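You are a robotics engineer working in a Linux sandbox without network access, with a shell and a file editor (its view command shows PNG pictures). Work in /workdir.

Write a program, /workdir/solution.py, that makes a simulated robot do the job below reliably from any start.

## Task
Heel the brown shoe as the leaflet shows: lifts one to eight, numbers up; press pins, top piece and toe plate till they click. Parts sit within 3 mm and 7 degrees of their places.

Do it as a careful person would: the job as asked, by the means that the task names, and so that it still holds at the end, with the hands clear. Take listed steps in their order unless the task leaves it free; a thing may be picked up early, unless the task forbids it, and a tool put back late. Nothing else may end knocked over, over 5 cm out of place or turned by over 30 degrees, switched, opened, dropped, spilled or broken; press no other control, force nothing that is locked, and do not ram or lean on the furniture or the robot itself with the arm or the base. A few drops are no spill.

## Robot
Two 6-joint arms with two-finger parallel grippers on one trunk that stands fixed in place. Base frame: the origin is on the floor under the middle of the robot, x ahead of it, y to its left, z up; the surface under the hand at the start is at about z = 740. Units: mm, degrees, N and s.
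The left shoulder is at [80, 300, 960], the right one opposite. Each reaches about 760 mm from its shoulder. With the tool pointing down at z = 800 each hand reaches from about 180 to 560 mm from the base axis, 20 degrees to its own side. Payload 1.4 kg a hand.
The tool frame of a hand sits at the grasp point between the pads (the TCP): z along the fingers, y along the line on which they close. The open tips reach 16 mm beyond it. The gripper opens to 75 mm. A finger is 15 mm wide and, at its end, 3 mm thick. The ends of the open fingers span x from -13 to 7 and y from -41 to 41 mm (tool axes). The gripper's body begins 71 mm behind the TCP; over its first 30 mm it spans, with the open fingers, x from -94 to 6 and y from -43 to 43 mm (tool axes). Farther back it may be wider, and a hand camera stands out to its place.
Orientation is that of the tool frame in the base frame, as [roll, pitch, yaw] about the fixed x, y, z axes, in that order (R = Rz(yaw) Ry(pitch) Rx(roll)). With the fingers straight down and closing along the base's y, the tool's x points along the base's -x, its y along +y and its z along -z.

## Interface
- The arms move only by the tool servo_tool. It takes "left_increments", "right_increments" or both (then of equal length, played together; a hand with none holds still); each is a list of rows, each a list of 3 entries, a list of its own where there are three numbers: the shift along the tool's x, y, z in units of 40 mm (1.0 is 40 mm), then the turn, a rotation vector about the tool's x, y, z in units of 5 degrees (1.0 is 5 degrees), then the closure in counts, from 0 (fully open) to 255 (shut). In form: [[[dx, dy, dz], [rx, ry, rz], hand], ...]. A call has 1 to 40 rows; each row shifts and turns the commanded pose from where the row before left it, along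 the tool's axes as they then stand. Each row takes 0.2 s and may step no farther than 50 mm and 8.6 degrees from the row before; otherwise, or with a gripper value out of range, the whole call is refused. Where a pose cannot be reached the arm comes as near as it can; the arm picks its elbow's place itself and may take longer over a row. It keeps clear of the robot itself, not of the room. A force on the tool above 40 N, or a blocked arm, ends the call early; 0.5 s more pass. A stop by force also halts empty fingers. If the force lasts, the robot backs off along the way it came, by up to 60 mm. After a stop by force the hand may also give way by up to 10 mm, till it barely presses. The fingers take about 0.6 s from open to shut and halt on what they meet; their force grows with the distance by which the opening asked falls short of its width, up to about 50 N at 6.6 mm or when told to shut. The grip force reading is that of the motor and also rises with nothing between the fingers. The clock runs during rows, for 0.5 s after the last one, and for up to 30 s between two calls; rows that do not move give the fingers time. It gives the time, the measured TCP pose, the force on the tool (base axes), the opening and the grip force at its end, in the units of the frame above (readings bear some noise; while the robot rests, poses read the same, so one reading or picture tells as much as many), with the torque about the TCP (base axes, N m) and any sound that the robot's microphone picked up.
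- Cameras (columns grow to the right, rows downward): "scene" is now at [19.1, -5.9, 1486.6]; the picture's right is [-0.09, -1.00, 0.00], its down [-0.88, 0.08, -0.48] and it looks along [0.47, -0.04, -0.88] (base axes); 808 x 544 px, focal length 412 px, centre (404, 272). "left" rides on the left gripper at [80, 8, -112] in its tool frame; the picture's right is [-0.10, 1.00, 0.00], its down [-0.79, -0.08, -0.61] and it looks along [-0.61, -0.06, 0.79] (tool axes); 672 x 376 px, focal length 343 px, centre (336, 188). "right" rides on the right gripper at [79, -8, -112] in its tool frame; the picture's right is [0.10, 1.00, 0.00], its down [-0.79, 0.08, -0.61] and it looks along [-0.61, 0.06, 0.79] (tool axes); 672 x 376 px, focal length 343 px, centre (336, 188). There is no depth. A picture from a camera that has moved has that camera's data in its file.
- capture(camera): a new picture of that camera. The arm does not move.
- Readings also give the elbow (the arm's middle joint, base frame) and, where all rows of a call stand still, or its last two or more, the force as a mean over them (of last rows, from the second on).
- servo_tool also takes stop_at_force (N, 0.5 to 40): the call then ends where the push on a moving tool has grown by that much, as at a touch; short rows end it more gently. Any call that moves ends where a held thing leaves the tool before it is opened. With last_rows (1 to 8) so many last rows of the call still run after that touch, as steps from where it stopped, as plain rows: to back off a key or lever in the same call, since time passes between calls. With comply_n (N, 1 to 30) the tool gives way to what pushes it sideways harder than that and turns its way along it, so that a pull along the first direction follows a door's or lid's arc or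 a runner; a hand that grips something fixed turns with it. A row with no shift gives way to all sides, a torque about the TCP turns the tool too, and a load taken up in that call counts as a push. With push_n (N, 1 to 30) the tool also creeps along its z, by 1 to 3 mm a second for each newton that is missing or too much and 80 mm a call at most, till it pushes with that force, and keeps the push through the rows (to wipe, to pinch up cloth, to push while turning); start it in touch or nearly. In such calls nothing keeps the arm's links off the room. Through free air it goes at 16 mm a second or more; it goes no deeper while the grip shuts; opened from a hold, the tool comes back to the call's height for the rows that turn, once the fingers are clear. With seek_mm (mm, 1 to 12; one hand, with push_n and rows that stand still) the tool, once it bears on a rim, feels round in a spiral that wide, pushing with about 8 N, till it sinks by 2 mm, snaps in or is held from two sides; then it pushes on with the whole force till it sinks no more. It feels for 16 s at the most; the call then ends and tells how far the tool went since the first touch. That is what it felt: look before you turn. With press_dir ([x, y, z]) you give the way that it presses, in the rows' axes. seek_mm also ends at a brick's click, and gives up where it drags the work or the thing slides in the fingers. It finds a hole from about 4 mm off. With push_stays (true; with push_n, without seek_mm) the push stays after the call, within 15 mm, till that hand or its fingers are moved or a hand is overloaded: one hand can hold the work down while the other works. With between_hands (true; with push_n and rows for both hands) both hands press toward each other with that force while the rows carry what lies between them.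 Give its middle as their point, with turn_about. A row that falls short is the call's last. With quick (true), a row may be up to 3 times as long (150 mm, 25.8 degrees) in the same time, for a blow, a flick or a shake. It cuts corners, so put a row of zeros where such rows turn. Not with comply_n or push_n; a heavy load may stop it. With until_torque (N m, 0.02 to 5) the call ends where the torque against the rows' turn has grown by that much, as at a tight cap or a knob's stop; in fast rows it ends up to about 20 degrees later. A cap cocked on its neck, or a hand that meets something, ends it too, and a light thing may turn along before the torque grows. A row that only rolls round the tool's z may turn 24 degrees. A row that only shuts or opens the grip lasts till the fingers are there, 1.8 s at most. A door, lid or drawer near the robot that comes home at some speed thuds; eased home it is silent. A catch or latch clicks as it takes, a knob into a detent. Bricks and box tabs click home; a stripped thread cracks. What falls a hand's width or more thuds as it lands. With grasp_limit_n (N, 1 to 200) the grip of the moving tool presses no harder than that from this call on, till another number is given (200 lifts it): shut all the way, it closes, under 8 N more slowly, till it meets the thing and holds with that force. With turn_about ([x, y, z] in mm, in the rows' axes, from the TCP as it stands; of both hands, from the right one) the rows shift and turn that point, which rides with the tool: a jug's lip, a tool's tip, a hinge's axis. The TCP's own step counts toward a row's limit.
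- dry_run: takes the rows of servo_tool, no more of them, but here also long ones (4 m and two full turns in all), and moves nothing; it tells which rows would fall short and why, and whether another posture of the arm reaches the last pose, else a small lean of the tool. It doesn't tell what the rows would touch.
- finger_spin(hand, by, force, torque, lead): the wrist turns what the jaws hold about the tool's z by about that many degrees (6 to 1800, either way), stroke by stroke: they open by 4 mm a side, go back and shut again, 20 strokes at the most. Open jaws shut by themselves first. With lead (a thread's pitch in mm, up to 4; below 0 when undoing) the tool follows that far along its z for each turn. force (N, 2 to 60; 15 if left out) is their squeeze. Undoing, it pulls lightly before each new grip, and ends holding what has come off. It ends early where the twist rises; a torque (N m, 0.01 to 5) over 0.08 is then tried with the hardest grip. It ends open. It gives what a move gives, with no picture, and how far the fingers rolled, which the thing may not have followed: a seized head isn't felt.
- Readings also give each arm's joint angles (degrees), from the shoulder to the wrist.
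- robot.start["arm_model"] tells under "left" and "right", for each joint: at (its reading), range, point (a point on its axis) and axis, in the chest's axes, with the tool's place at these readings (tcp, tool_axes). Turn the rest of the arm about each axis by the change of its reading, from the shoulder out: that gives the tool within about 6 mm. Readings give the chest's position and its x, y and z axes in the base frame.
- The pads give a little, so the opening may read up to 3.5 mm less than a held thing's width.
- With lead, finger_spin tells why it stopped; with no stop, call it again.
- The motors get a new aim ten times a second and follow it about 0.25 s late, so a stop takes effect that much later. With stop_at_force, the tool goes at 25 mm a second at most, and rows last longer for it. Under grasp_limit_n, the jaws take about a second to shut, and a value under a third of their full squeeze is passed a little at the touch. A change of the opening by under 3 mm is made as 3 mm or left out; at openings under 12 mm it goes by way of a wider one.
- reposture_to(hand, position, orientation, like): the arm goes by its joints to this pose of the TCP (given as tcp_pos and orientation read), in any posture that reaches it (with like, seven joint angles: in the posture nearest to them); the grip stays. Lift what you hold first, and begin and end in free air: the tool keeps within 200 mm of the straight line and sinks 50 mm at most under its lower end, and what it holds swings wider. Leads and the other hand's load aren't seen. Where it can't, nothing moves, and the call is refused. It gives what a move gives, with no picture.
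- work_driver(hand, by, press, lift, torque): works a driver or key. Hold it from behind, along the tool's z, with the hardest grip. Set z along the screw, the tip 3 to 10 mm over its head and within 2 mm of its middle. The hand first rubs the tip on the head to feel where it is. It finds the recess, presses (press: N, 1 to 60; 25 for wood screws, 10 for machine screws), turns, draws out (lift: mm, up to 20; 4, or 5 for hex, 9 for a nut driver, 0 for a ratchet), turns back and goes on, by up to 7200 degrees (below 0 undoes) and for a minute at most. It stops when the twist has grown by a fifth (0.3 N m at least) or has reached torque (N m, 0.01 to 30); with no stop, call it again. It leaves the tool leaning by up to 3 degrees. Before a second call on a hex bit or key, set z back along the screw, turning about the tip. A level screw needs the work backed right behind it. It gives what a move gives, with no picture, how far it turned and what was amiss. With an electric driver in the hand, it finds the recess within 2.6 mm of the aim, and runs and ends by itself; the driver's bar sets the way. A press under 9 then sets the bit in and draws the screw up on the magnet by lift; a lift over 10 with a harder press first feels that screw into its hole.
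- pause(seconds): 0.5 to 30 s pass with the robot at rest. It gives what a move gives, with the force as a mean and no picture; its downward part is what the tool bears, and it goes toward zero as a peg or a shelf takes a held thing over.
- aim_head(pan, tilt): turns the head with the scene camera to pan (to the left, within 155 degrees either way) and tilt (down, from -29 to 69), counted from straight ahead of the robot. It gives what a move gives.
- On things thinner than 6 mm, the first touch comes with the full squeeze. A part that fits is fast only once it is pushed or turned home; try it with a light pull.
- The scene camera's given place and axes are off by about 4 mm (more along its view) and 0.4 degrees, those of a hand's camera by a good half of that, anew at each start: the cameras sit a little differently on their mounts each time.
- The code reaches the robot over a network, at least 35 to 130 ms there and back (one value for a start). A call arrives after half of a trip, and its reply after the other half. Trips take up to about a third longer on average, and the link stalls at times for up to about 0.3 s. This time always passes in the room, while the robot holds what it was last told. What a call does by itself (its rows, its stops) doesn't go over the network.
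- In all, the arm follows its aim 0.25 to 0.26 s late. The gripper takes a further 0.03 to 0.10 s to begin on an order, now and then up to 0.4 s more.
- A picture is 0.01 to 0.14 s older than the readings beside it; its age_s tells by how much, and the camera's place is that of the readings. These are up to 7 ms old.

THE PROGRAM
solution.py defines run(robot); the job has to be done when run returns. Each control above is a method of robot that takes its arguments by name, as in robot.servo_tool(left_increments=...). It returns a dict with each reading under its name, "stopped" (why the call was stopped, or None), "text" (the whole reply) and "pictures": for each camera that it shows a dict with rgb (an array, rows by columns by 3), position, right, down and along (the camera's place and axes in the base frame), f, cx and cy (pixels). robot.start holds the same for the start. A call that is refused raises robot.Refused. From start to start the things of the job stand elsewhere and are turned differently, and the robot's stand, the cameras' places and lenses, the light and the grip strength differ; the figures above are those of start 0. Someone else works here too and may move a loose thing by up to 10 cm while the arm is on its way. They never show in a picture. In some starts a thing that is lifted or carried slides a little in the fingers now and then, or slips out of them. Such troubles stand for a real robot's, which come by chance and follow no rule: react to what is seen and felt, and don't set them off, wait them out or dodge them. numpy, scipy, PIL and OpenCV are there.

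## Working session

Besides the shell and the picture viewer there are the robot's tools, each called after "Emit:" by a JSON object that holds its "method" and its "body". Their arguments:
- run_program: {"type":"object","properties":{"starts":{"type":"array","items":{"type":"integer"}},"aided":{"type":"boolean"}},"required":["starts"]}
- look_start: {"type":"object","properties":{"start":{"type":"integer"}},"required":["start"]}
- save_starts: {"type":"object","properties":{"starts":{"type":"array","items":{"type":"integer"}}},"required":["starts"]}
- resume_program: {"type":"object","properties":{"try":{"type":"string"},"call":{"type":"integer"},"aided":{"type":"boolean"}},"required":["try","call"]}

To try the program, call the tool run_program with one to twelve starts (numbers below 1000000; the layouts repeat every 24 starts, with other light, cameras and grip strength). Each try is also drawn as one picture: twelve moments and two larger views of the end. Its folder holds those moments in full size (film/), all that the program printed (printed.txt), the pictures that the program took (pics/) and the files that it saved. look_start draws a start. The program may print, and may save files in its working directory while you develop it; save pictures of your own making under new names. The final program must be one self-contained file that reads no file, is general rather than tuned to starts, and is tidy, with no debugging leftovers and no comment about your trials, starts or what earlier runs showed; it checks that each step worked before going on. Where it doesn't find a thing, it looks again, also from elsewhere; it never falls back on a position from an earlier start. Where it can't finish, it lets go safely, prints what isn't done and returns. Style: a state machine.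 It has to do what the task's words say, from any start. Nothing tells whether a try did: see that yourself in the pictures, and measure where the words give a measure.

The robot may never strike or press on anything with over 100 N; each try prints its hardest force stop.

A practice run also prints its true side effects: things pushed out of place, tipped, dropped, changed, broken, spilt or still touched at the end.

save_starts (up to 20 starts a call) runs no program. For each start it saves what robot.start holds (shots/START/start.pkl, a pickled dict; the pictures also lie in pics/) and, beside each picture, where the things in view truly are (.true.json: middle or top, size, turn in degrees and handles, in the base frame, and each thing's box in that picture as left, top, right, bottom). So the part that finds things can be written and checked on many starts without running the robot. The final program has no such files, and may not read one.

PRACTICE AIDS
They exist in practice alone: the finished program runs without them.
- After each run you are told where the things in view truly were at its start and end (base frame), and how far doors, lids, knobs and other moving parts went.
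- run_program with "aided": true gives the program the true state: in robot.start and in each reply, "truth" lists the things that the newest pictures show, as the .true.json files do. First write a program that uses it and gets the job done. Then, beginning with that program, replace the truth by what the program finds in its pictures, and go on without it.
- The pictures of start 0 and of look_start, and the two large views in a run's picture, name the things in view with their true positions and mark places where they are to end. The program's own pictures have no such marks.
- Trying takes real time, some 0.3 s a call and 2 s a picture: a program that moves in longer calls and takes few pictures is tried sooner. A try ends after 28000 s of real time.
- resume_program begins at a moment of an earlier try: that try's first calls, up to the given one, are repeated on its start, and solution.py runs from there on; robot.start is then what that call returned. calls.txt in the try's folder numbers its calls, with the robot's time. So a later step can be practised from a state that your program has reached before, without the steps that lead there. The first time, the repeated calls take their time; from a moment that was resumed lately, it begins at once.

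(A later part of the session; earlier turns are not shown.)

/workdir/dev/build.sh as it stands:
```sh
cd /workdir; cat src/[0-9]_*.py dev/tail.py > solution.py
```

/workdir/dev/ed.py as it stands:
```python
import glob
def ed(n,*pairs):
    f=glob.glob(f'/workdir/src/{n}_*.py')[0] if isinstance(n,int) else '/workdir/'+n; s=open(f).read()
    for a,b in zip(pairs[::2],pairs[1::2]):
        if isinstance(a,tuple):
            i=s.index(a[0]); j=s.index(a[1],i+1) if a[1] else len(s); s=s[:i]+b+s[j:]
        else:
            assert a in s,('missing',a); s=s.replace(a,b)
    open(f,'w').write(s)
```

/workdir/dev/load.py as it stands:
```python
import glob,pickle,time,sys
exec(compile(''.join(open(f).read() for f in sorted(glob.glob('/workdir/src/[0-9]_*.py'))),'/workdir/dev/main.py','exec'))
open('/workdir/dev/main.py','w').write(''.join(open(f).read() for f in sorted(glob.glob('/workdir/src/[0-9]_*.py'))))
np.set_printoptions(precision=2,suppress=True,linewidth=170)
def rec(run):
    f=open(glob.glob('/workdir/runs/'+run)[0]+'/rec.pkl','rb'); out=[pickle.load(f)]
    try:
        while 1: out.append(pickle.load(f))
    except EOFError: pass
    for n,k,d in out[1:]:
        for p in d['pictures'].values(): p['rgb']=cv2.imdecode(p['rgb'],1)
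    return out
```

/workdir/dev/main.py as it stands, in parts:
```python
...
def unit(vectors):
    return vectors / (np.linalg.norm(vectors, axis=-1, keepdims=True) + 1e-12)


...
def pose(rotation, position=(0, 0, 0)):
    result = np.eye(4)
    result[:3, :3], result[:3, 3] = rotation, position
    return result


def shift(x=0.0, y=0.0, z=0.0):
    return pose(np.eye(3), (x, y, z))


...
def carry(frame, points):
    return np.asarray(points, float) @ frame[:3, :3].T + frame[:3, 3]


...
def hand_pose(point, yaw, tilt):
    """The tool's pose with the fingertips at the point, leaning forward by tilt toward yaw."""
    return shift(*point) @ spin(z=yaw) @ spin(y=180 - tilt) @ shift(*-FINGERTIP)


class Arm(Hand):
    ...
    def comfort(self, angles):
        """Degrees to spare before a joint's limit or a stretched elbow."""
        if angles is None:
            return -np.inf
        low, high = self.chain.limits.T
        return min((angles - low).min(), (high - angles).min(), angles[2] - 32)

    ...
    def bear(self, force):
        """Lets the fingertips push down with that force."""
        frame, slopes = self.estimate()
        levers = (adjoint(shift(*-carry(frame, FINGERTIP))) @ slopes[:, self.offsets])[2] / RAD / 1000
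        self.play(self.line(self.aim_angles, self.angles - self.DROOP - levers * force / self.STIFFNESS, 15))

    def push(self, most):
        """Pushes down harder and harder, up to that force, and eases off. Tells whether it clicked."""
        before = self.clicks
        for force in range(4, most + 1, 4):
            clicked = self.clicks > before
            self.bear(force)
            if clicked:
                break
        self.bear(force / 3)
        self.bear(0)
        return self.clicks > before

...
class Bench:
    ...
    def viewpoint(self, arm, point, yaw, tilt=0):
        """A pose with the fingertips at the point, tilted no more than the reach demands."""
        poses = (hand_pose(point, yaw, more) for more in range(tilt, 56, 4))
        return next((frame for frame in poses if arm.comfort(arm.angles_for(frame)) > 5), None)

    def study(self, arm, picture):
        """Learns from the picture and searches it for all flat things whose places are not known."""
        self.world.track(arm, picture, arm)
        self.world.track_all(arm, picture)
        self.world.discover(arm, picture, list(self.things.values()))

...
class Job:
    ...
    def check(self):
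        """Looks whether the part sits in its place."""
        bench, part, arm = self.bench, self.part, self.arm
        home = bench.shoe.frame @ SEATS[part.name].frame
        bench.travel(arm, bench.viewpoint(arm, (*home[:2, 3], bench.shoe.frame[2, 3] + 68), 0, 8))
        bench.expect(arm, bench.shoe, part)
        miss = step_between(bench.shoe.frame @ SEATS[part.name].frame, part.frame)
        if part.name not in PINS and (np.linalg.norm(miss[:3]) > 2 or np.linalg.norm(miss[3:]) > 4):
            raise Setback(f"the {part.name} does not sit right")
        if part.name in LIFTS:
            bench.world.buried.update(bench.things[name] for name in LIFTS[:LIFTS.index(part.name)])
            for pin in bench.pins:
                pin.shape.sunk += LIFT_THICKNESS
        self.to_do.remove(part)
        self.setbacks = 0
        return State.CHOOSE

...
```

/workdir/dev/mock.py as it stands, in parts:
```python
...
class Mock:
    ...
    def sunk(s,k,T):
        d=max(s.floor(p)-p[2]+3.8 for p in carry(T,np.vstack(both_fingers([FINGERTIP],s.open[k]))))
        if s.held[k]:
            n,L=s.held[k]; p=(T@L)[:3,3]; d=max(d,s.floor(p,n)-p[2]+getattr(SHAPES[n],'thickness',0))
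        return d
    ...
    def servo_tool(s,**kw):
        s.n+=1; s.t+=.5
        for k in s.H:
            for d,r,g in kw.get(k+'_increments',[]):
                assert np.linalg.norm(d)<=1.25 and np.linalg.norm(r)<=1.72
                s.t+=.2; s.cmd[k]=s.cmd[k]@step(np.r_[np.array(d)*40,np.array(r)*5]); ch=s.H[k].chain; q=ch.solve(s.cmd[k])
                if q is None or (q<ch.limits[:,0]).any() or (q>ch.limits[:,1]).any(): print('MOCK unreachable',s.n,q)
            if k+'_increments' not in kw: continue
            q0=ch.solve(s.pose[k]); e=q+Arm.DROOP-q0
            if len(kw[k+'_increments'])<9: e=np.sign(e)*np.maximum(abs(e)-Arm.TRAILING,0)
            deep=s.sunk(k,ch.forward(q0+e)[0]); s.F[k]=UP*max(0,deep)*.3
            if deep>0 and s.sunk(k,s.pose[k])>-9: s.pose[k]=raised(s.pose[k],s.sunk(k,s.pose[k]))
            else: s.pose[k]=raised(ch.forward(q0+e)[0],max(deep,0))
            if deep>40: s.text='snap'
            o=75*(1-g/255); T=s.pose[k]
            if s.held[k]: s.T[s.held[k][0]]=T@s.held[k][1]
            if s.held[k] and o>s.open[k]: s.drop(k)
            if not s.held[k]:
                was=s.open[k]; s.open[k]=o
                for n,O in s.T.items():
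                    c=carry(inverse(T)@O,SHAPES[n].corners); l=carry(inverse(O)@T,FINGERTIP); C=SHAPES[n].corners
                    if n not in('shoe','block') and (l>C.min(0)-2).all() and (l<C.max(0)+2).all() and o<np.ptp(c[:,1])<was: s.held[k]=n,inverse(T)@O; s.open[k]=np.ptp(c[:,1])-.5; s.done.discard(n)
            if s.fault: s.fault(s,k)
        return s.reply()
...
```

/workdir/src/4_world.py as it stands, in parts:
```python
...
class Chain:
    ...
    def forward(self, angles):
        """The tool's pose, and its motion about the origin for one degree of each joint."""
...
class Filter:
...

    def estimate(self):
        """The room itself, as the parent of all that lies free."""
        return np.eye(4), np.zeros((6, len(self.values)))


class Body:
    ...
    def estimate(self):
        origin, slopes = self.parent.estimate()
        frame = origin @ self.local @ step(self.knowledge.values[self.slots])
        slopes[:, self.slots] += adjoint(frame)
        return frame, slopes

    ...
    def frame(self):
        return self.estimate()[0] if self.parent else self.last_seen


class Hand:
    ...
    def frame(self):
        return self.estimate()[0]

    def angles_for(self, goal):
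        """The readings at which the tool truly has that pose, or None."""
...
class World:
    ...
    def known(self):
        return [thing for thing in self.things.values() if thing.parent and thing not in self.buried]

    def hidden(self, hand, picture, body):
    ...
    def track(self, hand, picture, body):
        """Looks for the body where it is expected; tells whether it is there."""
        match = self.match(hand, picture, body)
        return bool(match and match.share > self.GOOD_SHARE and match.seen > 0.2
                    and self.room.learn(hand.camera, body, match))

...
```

View /workdir/v/s.jpg

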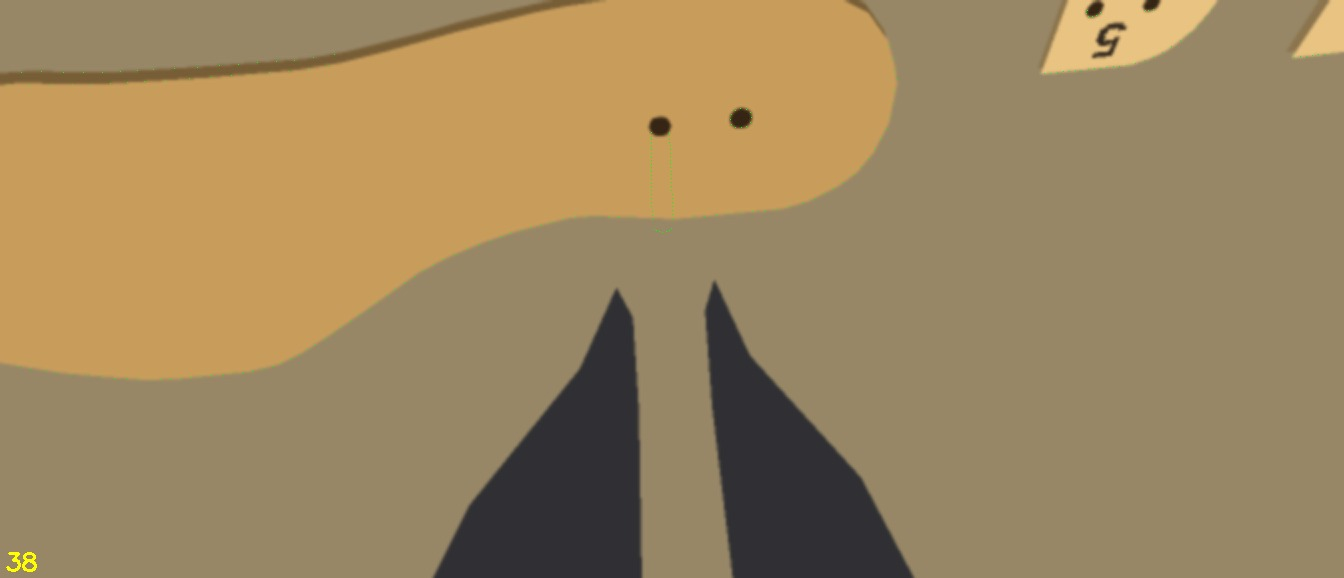

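```bash
cd /workdir && python - <<'E'
import sys; sys.path.insert(0,'dev')
from ed import ed
ed('dev/mock.py',"deep=s.sunk(k,ch.forward(q0+e)[0]); s.F","deep=s.sunk(k,ch.forward(q0+e)[0])\n            if s.sunk(k,s.pose[k])>-4: deep=s.sunk(k,s.pose[k])+s.pose[k][2,3]-ch.forward(q0+e)[0][2,3]\n            s.F")
ed(5,"""        before = self.clicks
        for force in range(4, most + 1, 4):
            clicked = self.clicks > before
            self.bear(force)
            if clicked:
""","""        before, start = self.clicks, self.frame
        for force in range(4, most + 1, 4):
            clicked = self.clicks > before
            self.bear(force)
            if clicked or np.linalg.norm((self.frame - start)[:2, 3]) > 6 + 0.35 * force:
""")
E
sh dev/build.sh; (python dev/mock.py 6 & python dev/mock.py 19; wait) 2>&1 | tail -4; grep -E "plan|XX|Error|line " /tmp/mock6/log.txt | cut -c1-170|head -40; grep -E "plan|XX|Error|line " /tmp/mock19/log.txt | cut -c1-170 | head -30
```

```text
AttributeError: 'NoneType' object has no attribute 'estimate'

mock 19 done 3 calls 69 pics 27 sim 132 real 13
mock 6 done 12 calls 216 pics 84 sim 441 real 29
[16 16] plan pin 1 left tilt 22 yaw -43 to shoe [ 43.  27. 116.  15.  90.  -0.] [24. 36. 73. 48. 90. -0.]
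[39 45] plan pin 2 left tilt 23 yaw -48 to shoe [ 47.  32. 108.  17.  90.  -0.] [22. 34. 76. 47. 90.  0.]
[62 75] plan lift 1 left tilt 22 yaw -0 to shoe [-13.  48.  84.  26.  85. -12.] [23. 36. 79. 45. 98. 21.]
[78 99] plan lift 2 right tilt 30 yaw -0 to block [ 21.  26. 127.  -1. 101.  18.] [ 53.  35. 108.  18. 114.  49.]
[93 124] plan lift 2 left tilt 22 yaw 0 to shoe [ 48.  34. 108.  23. 106.  46.] [23. 36. 78. 46. 98. 21.]
[110 150] plan lift 3 left tilt 22 yaw -0 to shoe [  1.  26. 124.   8.  90.   0.] [23. 36. 77. 47. 99. 21.]
[126 174] plan lift 4 right tilt 22 yaw 0 to block [ 1. 46. 89. 23. 91.  1.] [ 50.  38. 101.  26. 107.  48.]
[141 201] plan lift 4 left tilt 22 yaw 0 to shoe [ 48.  34. 108.  23. 106.  46.] [23. 36. 76. 48. 99. 21.]
[158 227] plan lift 5 left tilt 22 yaw -0 to shoe [ 1. 46. 89. 23. 90.  1.] [23. 36. 75. 49. 99. 22.]
[175 253] plan lift 6 left tilt 22 yaw -0 to shoe [-16.  29. 120.  10.  84. -15.] [23. 36. 73. 50. 99. 22.]
[191 277] plan lift 7 right tilt 22 yaw -0 to block [  1.  27. 124.   8.  91.   1.] [ 50.  38. 101.  26. 107.  48.]
[206 302] plan lift 7 left tilt 22 yaw -0 to shoe [ 48.  34. 108.  23. 106.  46.] [23. 36. 72. 51. 99. 22.]
[223 327] plan lift 8 right tilt 22 yaw -0 to block [14. 49. 84. 26. 95. 13.] [ 50.  38. 101.  26. 107.  48.]
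[238 355] plan lift 8 left tilt 22 yaw 0 to shoe [ 48.  34. 107.  23. 106.  46.] [24. 36. 71. 52. 99. 22.]
[254 380] plan top piece left tilt 22 yaw -0 to shoe [ 33.  22. 130.   9. 102.  31.] [24. 36. 70. 54. 99. 22.]
[276 408] plan toe plate right tilt 22 yaw 0 to shoe [ 38.  26. 125.  12. 104.  36.] [25. 39. 66. 55. 99. 23.]
[16 16] plan pin 1 right tilt 30 yaw 23 to shoe [ 23.  18. 132.  -0.  90.  -0.] [28. 46. 58. 45. 90.  0.]
[39 46] plan pin 2 right tilt 35 yaw 29 to shoe [ 29.  19. 134.  -9.  90.  -0.] [29. 45. 62. 38. 90.  0.]
[61 76] plan lift 1 left tilt 26 yaw -0 to block [ 5. 53. 76. 25. 93.  5.] [ 56.  65.  50.  49. 112.  54.]
[77 103] plan lift 1 right tilt 38 yaw 1 to shoe [ 32.  22. 136. -12. 109.  26.] [ 34.  45.  67.  34. 110.  27.]
[94 130] XX check lift 1 the shoe is not where it was expected
  File "/workdir/solution.py", line 1391, in run
  File "/workdir/solution.py", line 1344, in run
  File "/workdir/solution.py", line 1190, in run
  File "/workdir/solution.py", line 1400, in new
  File "/workdir/solution.py", line 1314, in recover
  File "/workdir/solution.py", line 1375, in new
  File "/workdir/solution.py", line 1415, in <lambda>
  File "/workdir/solution.py", line 1414, in _where
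    return step_between(j.plan.base.frame@j.plan.seat.frame,j.part.frame) if j.part.parent is s else carry(inverse(j.part.frame)@s.frame,FINGERTIP) if j.part.parent else 
  File "/workdir/solution.py", line 603, in frame
  File "/workdir/solution.py", line 596, in estimate
  File "/workdir/solution.py", line 596, in estimate
AttributeError: 'NoneType' object has no attribute 'estimate'
```

```bash
cd /workdir && grep -E "^\[(8[4-9]|9[0-9]) " /tmp/mock19/log.txt | cut -c1-200; python -c "
import cv2,numpy as np,glob
f=sorted(glob.glob('/tmp/mock19/o*.jpg'))[-2:]
cv2.imwrite('v/s.png',np.hstack([cv2.resize(cv2.imread(x),None,fx=.5,fy=.5) for x in f]))"
```

```text
[84 116] look r block:1.00/0.33 L1:0.99/0.88[-0.  -0.2 -0.1  0.  -0.1  0. ] L2:0.96/0.54 L5:0.85/1.00 L8:0.83/1.00 top piece:1.00/0.91 toe plate:1.00/1.00
[84 116] lined up [ 0.06 -0.04 -0.05 -0.27 -1.39  0.25] 0.9
[85 117] opening 69.5029414433939
[85 117] == OFFER lift 1 
[86 122]   settle [0, 1, 2, 3, 4, 5] [ 34.  43.  58.  44. 110.  27.] dq [-0. -0.  0. -0. -0. -0.] dp [-0. -0. -0.]
[87 122] look r shoe:1.00/0.24[ 0.5 -0.2  0.1 -0.  -0.  -0.1] L1:1.00/0.82[ 0.  -0.1 -0.   0.  -0.   0.1] pin 1:1.00/1.00 pin 2:1.00/1.00
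[88 125]   settle [2, 3, 4, 5] [ 34.  43.  61.  41. 110.  28.] dq [-0. -0.  0. -0. -0. -0.] dp [0.   0.   0.01]
[89 125] look r shoe:1.00/0.28[ 0.2 -0.4 -0.2  0.1  0.  -0.2] L1:1.00/0.82[ 0. -0. -0. -0. -0.  0.] pin 1:0.97/0.73 pin 2:1.00/0.69
[89 125] lined up [-0.21  0.35  0.    0.68  0.33 -0.15] 6.1
[90 126] swing -13.1 missing 0.0 [-0.57  0.89 33.55  1.3   0.74 -0.16] [0. 0. 0.]
[90 126] inhand [-0.23  0.25 -0.87  1.54  0.4   0.15]
[90 126] == SLIDE lift 1 
[91 127] == RELEASE lift 1 
[92 128] == CHECK lift 1 
[94 130] look r ~shoe:1.00/0.19[ 0.4 -0.3  0.  -0.  -0.  -0.2] L1:1.00/0.38[ 0.4 -0.2  0.5  0.3  0.1 -0.3] L5:1.00/0.33 pin 1:0.98/1.00 pin 2:0.98/1.00
[94 130] follow shoe False ['1.00/0.19 [ 0.4 -0.5  0.   0.   0.  -0.2]', '1.00/0.19 [ 0.4 -0.5  0.   0.   0.  -0.3]']
[94 130] XX check lift 1 the shoe is not where it was expected
[94 130] == RECOVER lift 1 the shoe is not where it was expected
[96 132] Traceback (most recent call last):
[96 132] real time 13
```

View /workdir/v/s.png

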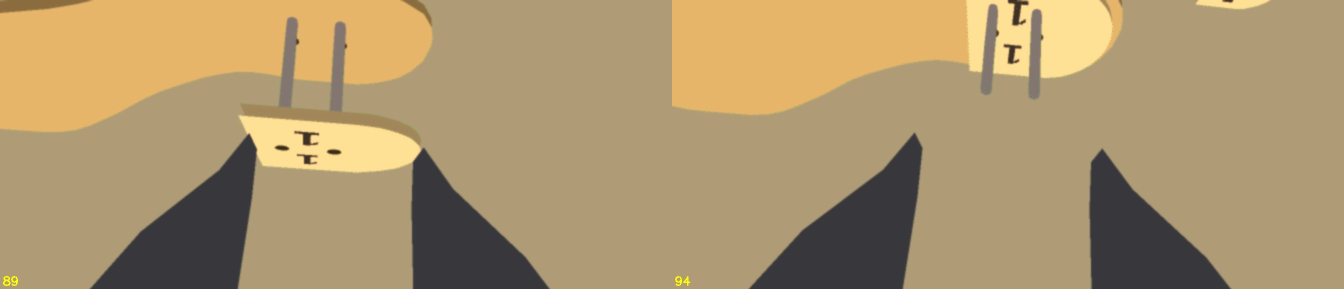

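```bash
cd /workdir && python - <<'E'
import sys; sys.path.insert(0,'dev')
from ed import ed
ed(4,"""    def estimate(self):
        origin, slopes = self.parent.estimate()
""","""    def estimate(self):
        if not self.parent:
            return self.last_seen, self.knowledge.estimate()[1]
        origin, slopes = self.parent.estimate()
""","return self.estimate()[0] if self.parent else self.last_seen","return self.estimate()[0]",
"        return [thing for thing in self.things.values() if thing.parent and thing not in self.buried]",
"""        return [thing for thing in self.things.values() if thing.parent and thing not in self.buried
                and (self.shoe.parent or thing.parent is not self.shoe)]""",
"""match.seen > 0.2
""","""match.seen > (0.1 if body is self.shoe else 0.2)
""")
ed(6,"    def study(",'''    def view_of(self, arm, point, distance, yaw=0):
        """A pose from which the camera sees the point beyond the fingertips, at that distance."""
        spot = shift(*-carry(arm.camera.local, distance * unit(np.array([0, -0.22, 1]))))
        poses = (pose(hand_pose(point, yaw, tilt)[:3, :3], point) @ spot for tilt in range(4, 56, 4))
        return next((frame for frame in poses if arm.comfort(arm.angles_for(frame)) > 10), None)

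    def study(''')
ed(7,"bench.viewpoint(arm, (*home[:2, 3], bench.shoe.frame[2, 3] + 68), 0, 8)","bench.view_of(arm, (*home[:2, 3], bench.shoe.frame[2, 3] + 22), 205)")
E
sh dev/build.sh; (python dev/mock.py 0 & python dev/mock.py 19; wait) 2>&1 | tail -4; grep -E "plan|XX|Error|line " /tmp/mock0/log.txt | cut -c1-170|head -40; grep -E "plan|XX|Error|line " /tmp/mock19/log.txt | cut -c1-170 | head -30
```

```text
mock 0 done 12 calls 176 pics 68 sim 356 real 26
mock 19 done 12 calls 188 pics 72 sim 388 real 30
[16 16] plan pin 1 left tilt 26 yaw -55 to shoe [55. 44. 86. 23. 90. -0.] [34. 45. 59. 50. 90. -0.]
[38 45] plan pin 2 left tilt 27 yaw -52 to shoe [ 52.  37. 101.  16.  90.   0.] [32. 42. 65. 47. 90. -0.]
[60 75] plan lift 1 left tilt 26 yaw -0 to shoe [-1. 43. 95. 15. 90. -1.] [ 34.  45.  64.  49. 104.  31.]
[77 102] plan lift 2 right tilt 34 yaw 0 to shoe [  4.  22. 137. -14.  92.   3.] [ 41.  47.  61.  44. 112.  36.]
[95 131] plan lift 3 left tilt 30 yaw 0 to shoe [ 18.  25. 128.  -3.  99.  16.] [ 35.  41.  69.  44. 107.  32.]
[112 157] plan lift 4 right tilt 34 yaw 0 to shoe [-12.  41. 103.   2.  84. -10.] [ 41.  46.  61.  46. 111.  36.]
[130 186] plan lift 5 left tilt 30 yaw 0 to shoe [14. 43. 96. 11. 97. 12.] [ 35.  42.  66.  47. 107.  32.]
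[148 214] plan lift 6 left tilt 30 yaw -0 to shoe [  0.  23. 133.  -6.  90.   0.] [ 36.  42.  65.  48. 107.  32.]
[164 238] plan lift 7 right tilt 34 yaw 0 to shoe [-17.  24. 134. -11.  81. -14.] [ 40.  45.  59.  48. 111.  35.]
[181 264] plan lift 8 right tilt 34 yaw -0 to shoe [  2.  39. 106.   0.  91.   2.] [ 40.  45.  59.  49. 111.  35.]
[197 292] plan top piece left tilt 30 yaw 0 to shoe [ 49.  30. 118.  11. 112.  45.] [ 36.  42.  61.  52. 107.  32.]
[219 322] plan toe plate right tilt 22 yaw 0 to shoe [ 22.  17. 138.   4.  98.  20.] [13. 30. 80. 49. 95. 12.]
[16 16] plan pin 1 right tilt 30 yaw 23 to shoe [ 23.  18. 132.  -0.  90.  -0.] [28. 46. 58. 45. 90.  0.]
[39 46] plan pin 2 right tilt 35 yaw 29 to shoe [ 29.  19. 134.  -9.  90.  -0.] [29. 45. 62. 39. 90.  0.]
[61 76] plan lift 1 left tilt 26 yaw 0 to block [ 5. 53. 76. 25. 93.  5.] [ 56.  65.  51.  49. 112.  53.]
[77 103] plan lift 1 right tilt 38 yaw 0 to shoe [ 32.  22. 136. -12. 109.  26.] [ 34.  46.  67.  34. 110.  28.]
[94 130] plan lift 2 right tilt 38 yaw 0 to shoe [ -5.  28. 129. -16.  87.  -4.] [ 34.  45.  66.  35. 110.  28.]
[111 158] plan lift 3 left tilt 42 yaw 0 to shoe [ 25.  33. 123. -15. 107.  19.] [ 39.  51.  57.  37. 115.  31.]
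[129 186] plan lift 4 right tilt 38 yaw 0 to shoe [-17.  50.  88.   5.  80. -14.] [ 33.  45.  65.  36. 110.  27.]
[147 216] plan lift 5 left tilt 42 yaw 0 to shoe [ 19.  49.  92.  -2. 103.  15.] [ 39.  51.  55.  39. 115.  31.]
[165 246] plan lift 6 left tilt 42 yaw 0 to shoe [  9.  28. 132. -23.  96.   7.] [ 39.  51.  53.  40. 115.  31.]
[182 272] plan lift 7 right tilt 38 yaw 0 to shoe [-23.  33. 121.  -9.  76. -18.] [ 33.  44.  64.  39. 110.  27.]
[199 299] plan lift 8 right tilt 38 yaw -0 to shoe [-5. 46. 95.  0. 87. -4.] [ 33.  43.  64.  39. 109.  27.]
[215 326] plan top piece right tilt 38 yaw -0 to shoe [ 47.  34. 115.   2. 117.  40.] [ 33.  43.  63.  40. 109.  27.]
[236 355] plan toe plate right tilt 22 yaw 0 to shoe [ 10.  23. 130.   5.  94.   9.] [ 6. 41. 63. 54. 92.  5.]
```

Emit:
{"method": "run_program", "body": {"starts": [6,0,19], "aided": true}}

```text
start 6: the program ran to its end; ended at 783 s after 444 calls; force stops 0; side effects: none; picture: runs/010_start6/film.png
truly, at the start (base frame, mm): number one heel lift middle [540.0, 405.0, 760.0], turned -90.0 degrees; number two heel lift middle [425.0, -181.0, 760.0], turned -90.0 degrees; number three heel lift middle [425.0, 297.0, 760.0], turned -90.0 degrees; number four heel lift middle [540.0, -289.0, 760.0], turned -90.0 degrees; number five heel lift middle [540.0, 295.0, 760.0], turned -90.0 degrees; number six heel lift middle [425.0, 398.0, 760.0], turned -90.0 degrees; number seven heel lift middle [425.0, -293.0, 760.0], turned -90.0 degrees; number eight heel lift middle [540.0, -189.0, 760.0], turned -90.0 degrees; rubber top piece middle [345.0, 130.0, 762.0], turned -90.0 degrees; toe plate middle [344.0, -97.0, 757.0], turned -90.0 degrees; heel building board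 middle [455.0, 55.0, 752.0], turned -90.0 degrees; brown lasted shoe middle [500.0, 25.0, 828.0], turned -90.0 degrees; blue sock middle [706.0, -369.0, 743.0], its own corners (two of the hem, then the upper outer ends) [[647.0, -511.0, 745.0], [777.0, -379.0, 744.0], [722.0, -205.0, 745.0], [664.0, -227.0, 748.0]], the middle of its top edge [693.0, -389.0, 743.0], 100% lying open; right-foot sandal sole middle [555.0, 260.0, 524.0], turned 90.0 degrees; right-foot cork footbed middle [555.0, 392.0, 514.0], turned 90.0 degrees; yellow duster middle [783.0, 409.0, 756.0], its own corners [[884.0, 457.0, 741.0], [858.0, 344.0, 741.0], [793.0, 309.0, 771.0], [671.0, 414.0, 741.0]], 36% lying open
truly, at the end (base frame, mm): number one heel lift middle [500.0, 128.0, 874.0], turned -90.0 degrees; number two heel lift middle [346.0, 8.0, 767.0], turned -91.0 degrees; number three heel lift middle [425.0, 297.0, 760.0], turned -90.0 degrees; number four heel lift middle [540.0, -289.0, 760.0], turned -90.0 degrees; number five heel lift middle [540.0, 295.0, 760.0], turned -90.0 degrees; number six heel lift middle [425.0, 398.0, 760.0], turned -90.0 degrees; number seven heel lift middle [425.0, -293.0, 760.0], turned -90.0 degrees; number eight heel lift middle [540.0, -189.0, 760.0], turned -90.0 degrees; heel pin middle [500.0, 105.0, 887.0], turned -70.0 degrees; heel pin middle [500.0, 127.0, 887.0], turned -62.0 degrees; rubber top piece middle [345.0, 130.0, 762.0], turned -90.0 degrees; toe plate middle [344.0, -97.0, 757.0], turned -90.0 degrees; brown lasted shoe middle [500.0, 25.0, 828.0], turned -90.0 degrees; heel building board middle [455.0, 55.0, 752.0], turned -90.0 degrees
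Stopped: the hand does not come to rest in its place. Not done: lift 2, lift 3, lift 4, lift 5, lift 6, lift 7, lift 8, top piece, toe plate.

start 0: the program ran to its end; ended at 901 s after 568 calls; force stops 0; side effects: heel toe is still touched; picture: runs/010_start0/film.png
truly, at the start (base frame, mm): number one heel lift middle [540.0, 305.0, 760.0], turned -90.0 degrees; number two heel lift middle [425.0, -281.0, 760.0], turned -90.0 degrees; number three heel lift middle [425.0, 197.0, 760.0], turned -90.0 degrees; number four heel lift middle [540.0, -389.0, 760.0], turned -90.0 degrees; number five heel lift middle [540.0, 195.0, 760.0], turned -90.0 degrees; number six heel lift middle [425.0, 298.0, 760.0], turned -90.0 degrees; number seven heel lift middle [425.0, -393.0, 760.0], turned -90.0 degrees; number eight heel lift middle [540.0, -289.0, 760.0], turned -90.0 degrees; heel pin middle [345.0, -110.0, 775.0], turned -90.0 degrees; rubber top piece middle [345.0, 30.0, 762.0], turned -90.0 degrees; toe plate middle [344.0, -197.0, 757.0], turned -90.0 degrees; brown lasted shoe middle [500.0, -75.0, 828.0], turned -90.0 degrees; heel building board middle [455.0, -45.0, 752.0], turned -90.0 degrees; blue sock middle [706.0, -469.0, 743.0], its own corners (two of the hem, then the upper outer ends) [[647.0, -611.0, 745.0], [777.0, -479.0, 744.0], [722.0, -305.0, 745.0], [664.0, -327.0, 748.0]], the middle of its top edge [693.0, -489.0, 743.0], 100% lying open; red flannel middle [719.0, 506.0, 758.0], its own corners [[663.0, 558.0, 741.0], [694.0, 451.0, 741.0], [825.0, 431.0, 741.0], [774.0, 617.0, 741.0]], 35% lying open; yellow duster middle [783.0, 309.0, 756.0], its own corners [[884.0, 357.0, 741.0], [858.0, 244.0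, 741.0], [793.0, 209.0, 771.0], [671.0, 314.0, 741.0]], 36% lying open
truly, at the end (base frame, mm): number one heel lift middle [500.0, 28.0, 874.0], turned -90.0 degrees; number two heel lift middle [500.0, 27.0, 879.0], turned -90.0 degrees; number three heel lift middle [500.0, 25.0, 883.0], turned -89.0 degrees; number four heel lift middle [500.0, 23.0, 887.0], turned -89.0 degrees; number five heel lift middle [500.0, 22.0, 892.0], turned -90.0 degrees; number six heel lift middle [500.0, 21.0, 896.0], turned -89.0 degrees; number seven heel lift middle [500.0, 19.0, 901.0], turned -89.0 degrees; number eight heel lift middle [500.0, 19.0, 905.0], turned -89.0 degrees; rubber top piece middle [500.0, 18.0, 913.0], turned -86.0 degrees; toe plate middle [301.0, -352.0, 954.0], turned -90.0 degrees; brown lasted shoe middle [500.0, -75.0, 828.0], turned -90.0 degrees; heel building board middle [455.0, -45.0, 752.0], turned -90.0 degrees
Stopped: the toe plate did not click. Not done: toe plate.

start 19: the program ran to its end; ended at 348 s after 214 calls; force stops 0; side effects: heel pin is still touched; picture: runs/010_start19/film.png
truly, at the start (base frame, mm): number one heel lift middle [590.0, 255.0, 760.0], turned -90.0 degrees; number two heel lift middle [475.0, -331.0, 760.0], turned -90.0 degrees; number three heel lift middle [475.0, 147.0, 760.0], turned -90.0 degrees; number four heel lift middle [590.0, -439.0, 760.0], turned -90.0 degrees; number five heel lift middle [590.0, 145.0, 760.0], turned -90.0 degrees; number six heel lift middle [475.0, 248.0, 760.0], turned -90.0 degrees; number seven heel lift middle [475.0, -443.0, 760.0], turned -90.0 degrees; number eight heel lift middle [590.0, -339.0, 760.0], turned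 -90.0 degrees; heel pin middle [395.0, -115.0, 775.0], turned -90.0 degrees; heel pin middle [395.0, -160.0, 775.0], turned -90.0 degrees; rubber top piece middle [395.0, -20.0, 762.0], turned -90.0 degrees; toe plate middle [394.0, -247.0, 757.0], turned -90.0 degrees; brown lasted shoe middle [550.0, -125.0, 828.0], turned -90.0 degrees; heel building board middle [505.0, -95.0, 752.0], turned -90.0 degrees; red flannel middle [769.0, 456.0, 758.0], its own corners [[713.0, 508.0, 741.0], [744.0, 401.0, 741.0], [875.0, 381.0, 741.0], [824.0, 567.0, 741.0]], 35% lying open; blue sock middle [756.0, -519.0, 743.0], its own corners (two of the hem, then the upper outer ends) [[697.0, -661.0, 745.0], [827.0, -529.0, 744.0], [772.0, -355.0, 745.0], [714.0, -377.0, 748.0]], the middle of its top edge [743.0, -539.0, 743.0], 100% lying open
truly, at the end (base frame, mm): number one heel lift middle [590.0, 255.0, 760.0], turned -90.0 degrees; number two heel lift middle [475.0, -332.0, 760.0], turned -90.0 degrees; number three heel lift middle [475.0, 147.0, 760.0], turned -90.0 degrees; number four heel lift middle [590.0, -439.0, 760.0], turned -90.0 degrees; number five heel lift middle [590.0, 145.0, 760.0], turned -90.0 degrees; number six heel lift middle [475.0, 248.0, 760.0], turned -90.0 degrees; number seven heel lift middle [475.0, -443.0, 760.0], turned -90.0 degrees; number eight heel lift middle [590.0, -339.0, 760.0], turned -90.0 degrees; heel pin middle [285.0, -350.0, 953.0], turned -107.0 degrees; heel pin middle [395.0, -160.0, 775.0], turned -90.0 degrees; rubber top piece middle [395.0, -20.0, 762.0], turned -90.0 degrees; toe plate middle [394.0, -247.0, 757.0], turned -90.0 degrees; brown lasted shoe middle [546.0, -124.0, 828.0], turned -88.0 degrees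; heel building board middle [505.0, -95.0, 752.0], turned -90.0 degrees
Stopped: the arm was stopped. Not done: pin 1, pin 2, lift 1, lift 2, lift 3, lift 4, lift 5, lift 6, lift 7, lift 8, top piece, toe plate.
```

```bash
cd /workdir; for s in 6 0 19; do echo "--- $s"; grep -E "XX|!!|Error|sits|real time" runs/010_start$s/log.txt | cut -c1-150|head -48; done
```

```text
--- 6
[39 59] !! servo_tool {'heard': 'snap'}
[45 66] sits pin 1 [  -0.04   -0.01    0.07    0.1     0.16 -160.52]
[75 116] !! servo_tool {'heard': 'snap'}
[81 123] sits pin 2 [  -0.07    0.04   -0.11   -0.3    -0.27 -153.6 ]
[105 167] sits lift 1 [ 0.42  0.06 -0.18  1.31  1.16  0.03]
[150 252] XX pick lift 2 the hand does not come to rest in its place
[179 304] XX pick lift 2 the hand does not come to rest in its place
[208 357] XX pick lift 2 the hand does not come to rest in its place
[237 409] XX pick lift 2 the hand does not come to rest in its place
[267 463] XX pick lift 2 the hand does not come to rest in its place
[297 517] XX pick lift 2 the hand does not come to rest in its place
[326 570] XX pick lift 2 the hand does not come to rest in its place
[356 623] XX pick lift 2 the hand does not come to rest in its place
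[385 676] XX pick lift 2 the hand does not come to rest in its place
[414 728] XX pick lift 2 the hand does not come to rest in its place
[443 780] XX pick lift 2 the hand does not come to rest in its place
[444 783] real time 2085
--- 0
[40 60] !! servo_tool {'heard': 'snap'}
[46 68] sits pin 1 [  -0.02    0.     -0.02   -0.33    0.08 -161.08]
[67 103] !! servo_tool {'heard': 'snap'}
[73 111] sits pin 2 [  -0.03   -0.      0.03   -0.04    0.14 -155.99]
[92 147] sits lift 1 [-0.62  0.05 -0.2   0.69 -0.41 -0.24]
[119 195] sits lift 2 [-0.55  0.04 -0.52  0.46 -0.58  0.17]
[139 229] sits lift 3 [ 0.22 -0.02 -0.22  0.51  0.21 -0.4 ]
[164 275] sits lift 4 [-0.56 -0.02 -0.82  0.06 -0.23  1.48]
[192 326] sits lift 5 [-0.78  0.03 -0.6   0.34  0.14 -1.51]
[213 364] sits lift 6 [ 0.04  0.07 -1.29 -0.18 -0.64  0.43]
[239 409] sits lift 7 [-0.7   0.02 -0.67  0.7  -0.08 -0.38]
[258 447] sits lift 8 [-0.11  0.09 -1.51 -0.3  -0.35  0.22]
[288 498] XX push top piece the top piece did not click
[302 522] XX offer top piece the top piece did not go on
[318 549] XX offer top piece the top piece did not go on
[335 573] !! servo_tool {'heard': 'snap'}
[341 581] sits top piece [-0.07 -0.23  1.51  0.14  0.01  3.38]
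[367 623] XX push toe plate the toe plate did not click
[386 650] XX push toe plate the toe plate did not click
[408 681] XX push toe plate the toe plate did not click
[428 708] XX push toe plate the toe plate did not click
[448 736] XX push toe plate the toe plate did not click
[467 762] XX push toe plate the toe plate did not click
[486 787] XX push toe plate the toe plate did not click
[508 819] XX push toe plate the toe plate did not click
[531 851] XX push toe plate the toe plate did not click
[548 873] XX push toe plate the toe plate did not click
[567 898] XX push toe plate the toe plate did not click
[568 901] real time 2295
--- 19
[42 63] !! servo_tool {'stopped': 'stopped in row 2 (right hand): the arm was blocked; the commanded pose is now the measured one', 'heard': 'snap', '
[42 63] XX push pin 1 the arm was stopped
[43 65] !! servo_tool {'stops so far': 1}
[44 66] !! servo_tool {'stops so far': 1}
[45 71] !! servo_tool {'heard': 'pop', 'stops so far': 1}
[47 73] !! servo_tool {'stops so far': 1}
[48 76] !! servo_tool {'stops so far': 1}
[49 78] !! servo_tool {'stops so far': 1}
[51 81] !! servo_tool {'stops so far': 1}
[52 83] !! servo_tool {'stops so far': 1}
[53 86] !! servo_tool {'stops so far': 1}
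[55 88] !! servo_tool {'stops so far': 1}
[57 90] !! servo_tool {'stops so far': 1}
[58 91] !! servo_tool {'stops so far': 1}
[59 92] !! servo_tool {'stops so far': 1}
[60 93] !! servo_tool {'stops so far': 1}
[61 94] !! servo_tool {'stops so far': 1}
[62 95] !! servo_tool {'stops so far': 1}
[63 96] !! servo_tool {'stops so far': 1}
[64 98] !! servo_tool {'stopped': 'stopped in row 2 (right hand): the arm was blocked; the commanded pose is now the measured one', 'stops so far': 2,
[64 98] XX push pin 1 the arm was stopped
[65 99] !! servo_tool {'stops so far': 2}
[66 100] !! servo_tool {'stops so far': 2}
[67 105] !! servo_tool {'stops so far': 2}
[69 107] !! servo_tool {'stops so far': 2}
[70 110] !! servo_tool {'stops so far': 2}
[71 112] !! servo_tool {'stops so far': 2}
[73 115] !! servo_tool {'stops so far': 2}
[74 117] !! servo_tool {'stops so far': 2}
[75 120] !! servo_tool {'stops so far': 2}
[77 122] !! servo_tool {'stops so far': 2}
[78 125] !! servo_tool {'stops so far': 2}
[79 127] !! servo_tool {'stops so far': 2}
[81 129] !! servo_tool {'stops so far': 2}
[82 130] !! servo_tool {'stops so far': 2}
[82 130] XX offer pin 1 the pin 1 did not go on
[83 131] !! servo_tool {'stops so far': 2}
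[84 132] !! servo_tool {'stops so far': 2}
[85 137] !! servo_tool {'stops so far': 2}
[87 139] !! servo_tool {'stops so far': 2}
[88 142] !! servo_tool {'stops so far': 2}
[89 144] !! servo_tool {'stops so far': 2}
[91 147] !! servo_tool {'stops so far': 2}
[92 149] !! servo_tool {'stops so far': 2}
[93 152] !! servo_tool {'stops so far': 2}
[95 154] !! servo_tool {'stops so far': 2}
[96 157] !! servo_tool {'stops so far': 2}
[97 159] !! servo_tool {'stops so far': 2}
```

```bash
cd /workdir && cat > dev/lg.sh <<'E'
# lg.sh run from to [width] [exclude]
awk -v a=$2 -v b=$3 '{n=substr($1,2)+0; if(n>=a&&n<=b)print}' /workdir/runs/$1/log.txt | grep -vE "${5:-zzz}" | grep -v "{'stops so far': [0-9]*}" | sed -e 's/  */ /g; s/\[ /[/g; s/ \]/]/g' | cut -c1-${4:-170}
E
sh dev/lg.sh 010_start19 32 46 420; echo; sh dev/lg.sh 010_start6 118 141 200
```

```text
[32 52] settle [2, 3, 4, 5] [27. 41. 66. 37. 90. 1.] dq [-0.09 -0.06 0.32 -0.23 0.11 -0.06] dp [0.2 -1.23 -1.04]
[33 54] settle [3, 4, 5] [27. 41. 66. 37. 89. 1.] dq [-0.05 -0.05 0.09 -0.06 -0.05 -0.09] dp [0.1 -0.43 0.02]
[34 54] look r shoe:0.96/0.37[-0.6 0.1 0.8 -0. -0.1 -0.1] L1:1.00/1.00 ~L3:1.00/0.14 L5:0.98/0.78 L6:1.00/0.24 pin 1:1.00/0.55[-0. 0.1 -0.2 -0.5 -0.5 -0.]
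[34 54] lined up [0.3 0.52 0. -0.72 -0.28 2.3] 4.6
[37 58] swing -11.6 missing 2.2 [-0.08 0.91 6.34 -1.01 -0.23 2.42] [-8. -2.6 0.7]
[37 58] inhand [0.15 -0.51 -0.89 -1.66 -0.98 -0.09]
[37 58] == PUSH pin 1 
[38 59] bear 4 [-0.74 -0.08 6.24 -1.09 -0.27 2.53] [3.4 2. 2.4]
[39 60] bear 8 [-0.34 -0.67 3.71 -1.31 -0.47 2.56] [2.9 1. 7.]
[40 61] bear 12 [0.22 -1.89 0.19 -1.79 -0.62 2.61] [2. 0.3 9.4]
[41 62] bear 16 [1.71 -3.29 -2.63 -2.18 -0.91 2.55] [-2.9 -2. 12.6]
[42 63] !! servo_tool {'stopped': 'stopped in row 2 (right hand): the arm was blocked; the commanded pose is now the measured one', 'heard': 'snap', 'stops so far': 1, 'stopped in row 2 (right hand)': 'the arm was blocked; the commanded pose is now the measured one'}
[42 63] XX push pin 1 the arm was stopped
[42 63] == RECOVER pin 1 the arm was stopped
[44 66] swing 12.0 missing 8.4 [-1.6 0.14 -0.91 -1.33 -0.39 2.62] [5. 3.4 -4.9]
[44 66] == OFFER pin 1 
[45 71] !! servo_tool {'heard': 'pop', 'stops so far': 1}
[45 71] settle [0, 1, 2, 3, 4, 5] [27. 40. 65. 41. 91. 3.] dq [-0.03 0.42 0.58 0.65 0.08 -0.18] dp [-4.11 -2.82 -8.66]
[46 71] look r shoe:0.99/0.38[0.6 0.6 -0.3 0. 0. 0.1] L5:0.98/0.86 L6:1.00/0.23 pin 1:0.98/0.55[-0.2 0.4 0.2 -0.6 -0.4 0.]

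[118 192] look r block:0.90/0.40 L2:0.88/0.82[0. -0.1 -0.2 0. 0. 0.1] ~L3:0.95/0.16 L5:0.96/1.00 L8:0.95/1.00 top piece:0.78/1.00 toe plate:0.98/1.00
[118 192] lined up [-1.07 -0.35 -0. 0.9 -0.18 0.27] 5.4
[121 196] swing -5.4 missing 0.9 [0.26 -0.33 0.98 0.71 -0.43 0.37] [-2.4 -3.1 3.6]
[121 196] inhand [0.05 -1.12 -0.42 0.42 -0.21 0.1]
[121 196] == RELEASE lift 2 
[122 197] == PICK lift 2 
[122 197] plan lift 2 left tilt 22 yaw 1 to shoe [47. 34. 108. 21. 103. 42.] [22. 35. 78. 45. 96. 17.]
[125 206] settle [0, 1, 2, 3, 4, 5] [47. 31. 107. 26. 104. 42.] dq [0.04 0.16 0.42 -0.38 0.09 -0.14] dp [-1.08 1.31 -2.6]
[126 206] look l block:0.95/0.28 L2:0.86/1.00[-0.8 -0.1 -0.2 0.7 -0.4 0.7] L5:1.00/0.64 top piece:0.81/1.00 toe plate:0.95/1.00
[127 209] settle [2, 3, 4, 5] [47. 34. 107. 23. 103. 43.] dq [-0.09 -0.36 -0.1 0.82 -0.13 -0.29] dp [-0.92 1.63 2.29]
[128 211] settle [2, 3, 4, 5] [47. 33. 108. 22. 103. 43.] dq [0.03 -0.4 -0.09 -0.13 0.03 -0.07] dp [1.53 -1.77 3.15]
[129 214] settle [2, 3, 4, 5] [47. 33. 109. 21. 104. 43.] dq [-0.01 -0.36 -0.21 0.06 0.2 0.18] dp [2.01 -1.4 3.26]
[130 214] look l ~block:0.96/0.19 L2:0.86/0.99[-0. -0.1 0.3 -0.1 -0.3 0.1] L5:0.96/0.52 top piece:0.88/0.80 toe plate:0.97/1.00
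[131 216] settle [2, 3, 4, 5] [47. 34. 108. 23. 103. 43.] dq [0. -0.49 0.4 -0.28 -0.01 -0.05] dp [-0.05 0.02 1.84]
[132 219] settle [2, 3, 4, 5] [48. 33. 108. 22. 104. 43.] dq [0.14 -0.36 -0.04 0.02 -0.01 0.18] dp [0.18 -1.81 2.56]
[133 221] settle [2, 3, 4, 5] [48. 33. 109. 21. 104. 43.] dq [-0.01 -0.31 -0.17 0.14 -0.12 -0.04] dp [0.83 -1.29 2.68]
[134 221] look l ~block:0.83/0.20 L2:0.80/1.00[-0.2 0.5 -0.3 0.2 0. -0.1] L5:0.96/0.53 top piece:0.88/0.80 toe plate:0.96/1.00
[135 224] settle [2, 3, 4, 5] [47. 34. 107. 23. 104. 43.] dq [-0.09 -0.29 0.03 -0.18 0.13 0.05] dp [1.75 -0.43 1.99]
[136 226] settle [2, 3, 4, 5] [47. 34. 108. 22. 104. 43.] dq [-0.01 -0.24 -0.21 0.06 0.09 -0.09] dp [1.59 -1.12 2.47]
[137 229] settle [2, 3, 4, 5] [47. 33. 108. 21. 104. 43.] dq [0.05 -0.36 -0.07 -0.03 0.12 0.1] dp [1.14 -1.34 2.75]
[138 229] look l ~block:0.93/0.19 L2:0.87/0.98[0.4 -0.3 -0.1 -0.1 -0.1 0.1] L5:0.96/0.52 top piece:0.86/0.80 toe plate:0.96/1.00
[139 232] settle [2, 3, 4, 5] [48. 34. 107. 23. 104. 43.] dq [0.14 -0.26 -0.13 0.08 -0.02 0.15] dp [0.16 -1.81 2.22]
[140 234] settle [2, 3, 4, 5] [48. 34. 108. 22. 104. 43.] dq [0.15 -0.41 0.08 -0.12 -0.1 0.08] dp [-0.19 -1.87 2.46]
[141 236] settle [2, 3, 4, 5] [48. 33. 109. 21. 104. 43.] dq [-0.14 -0.54 0.32 -0.29 -0.15 -0.05] dp [0.88 -0.07 2.48]
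```

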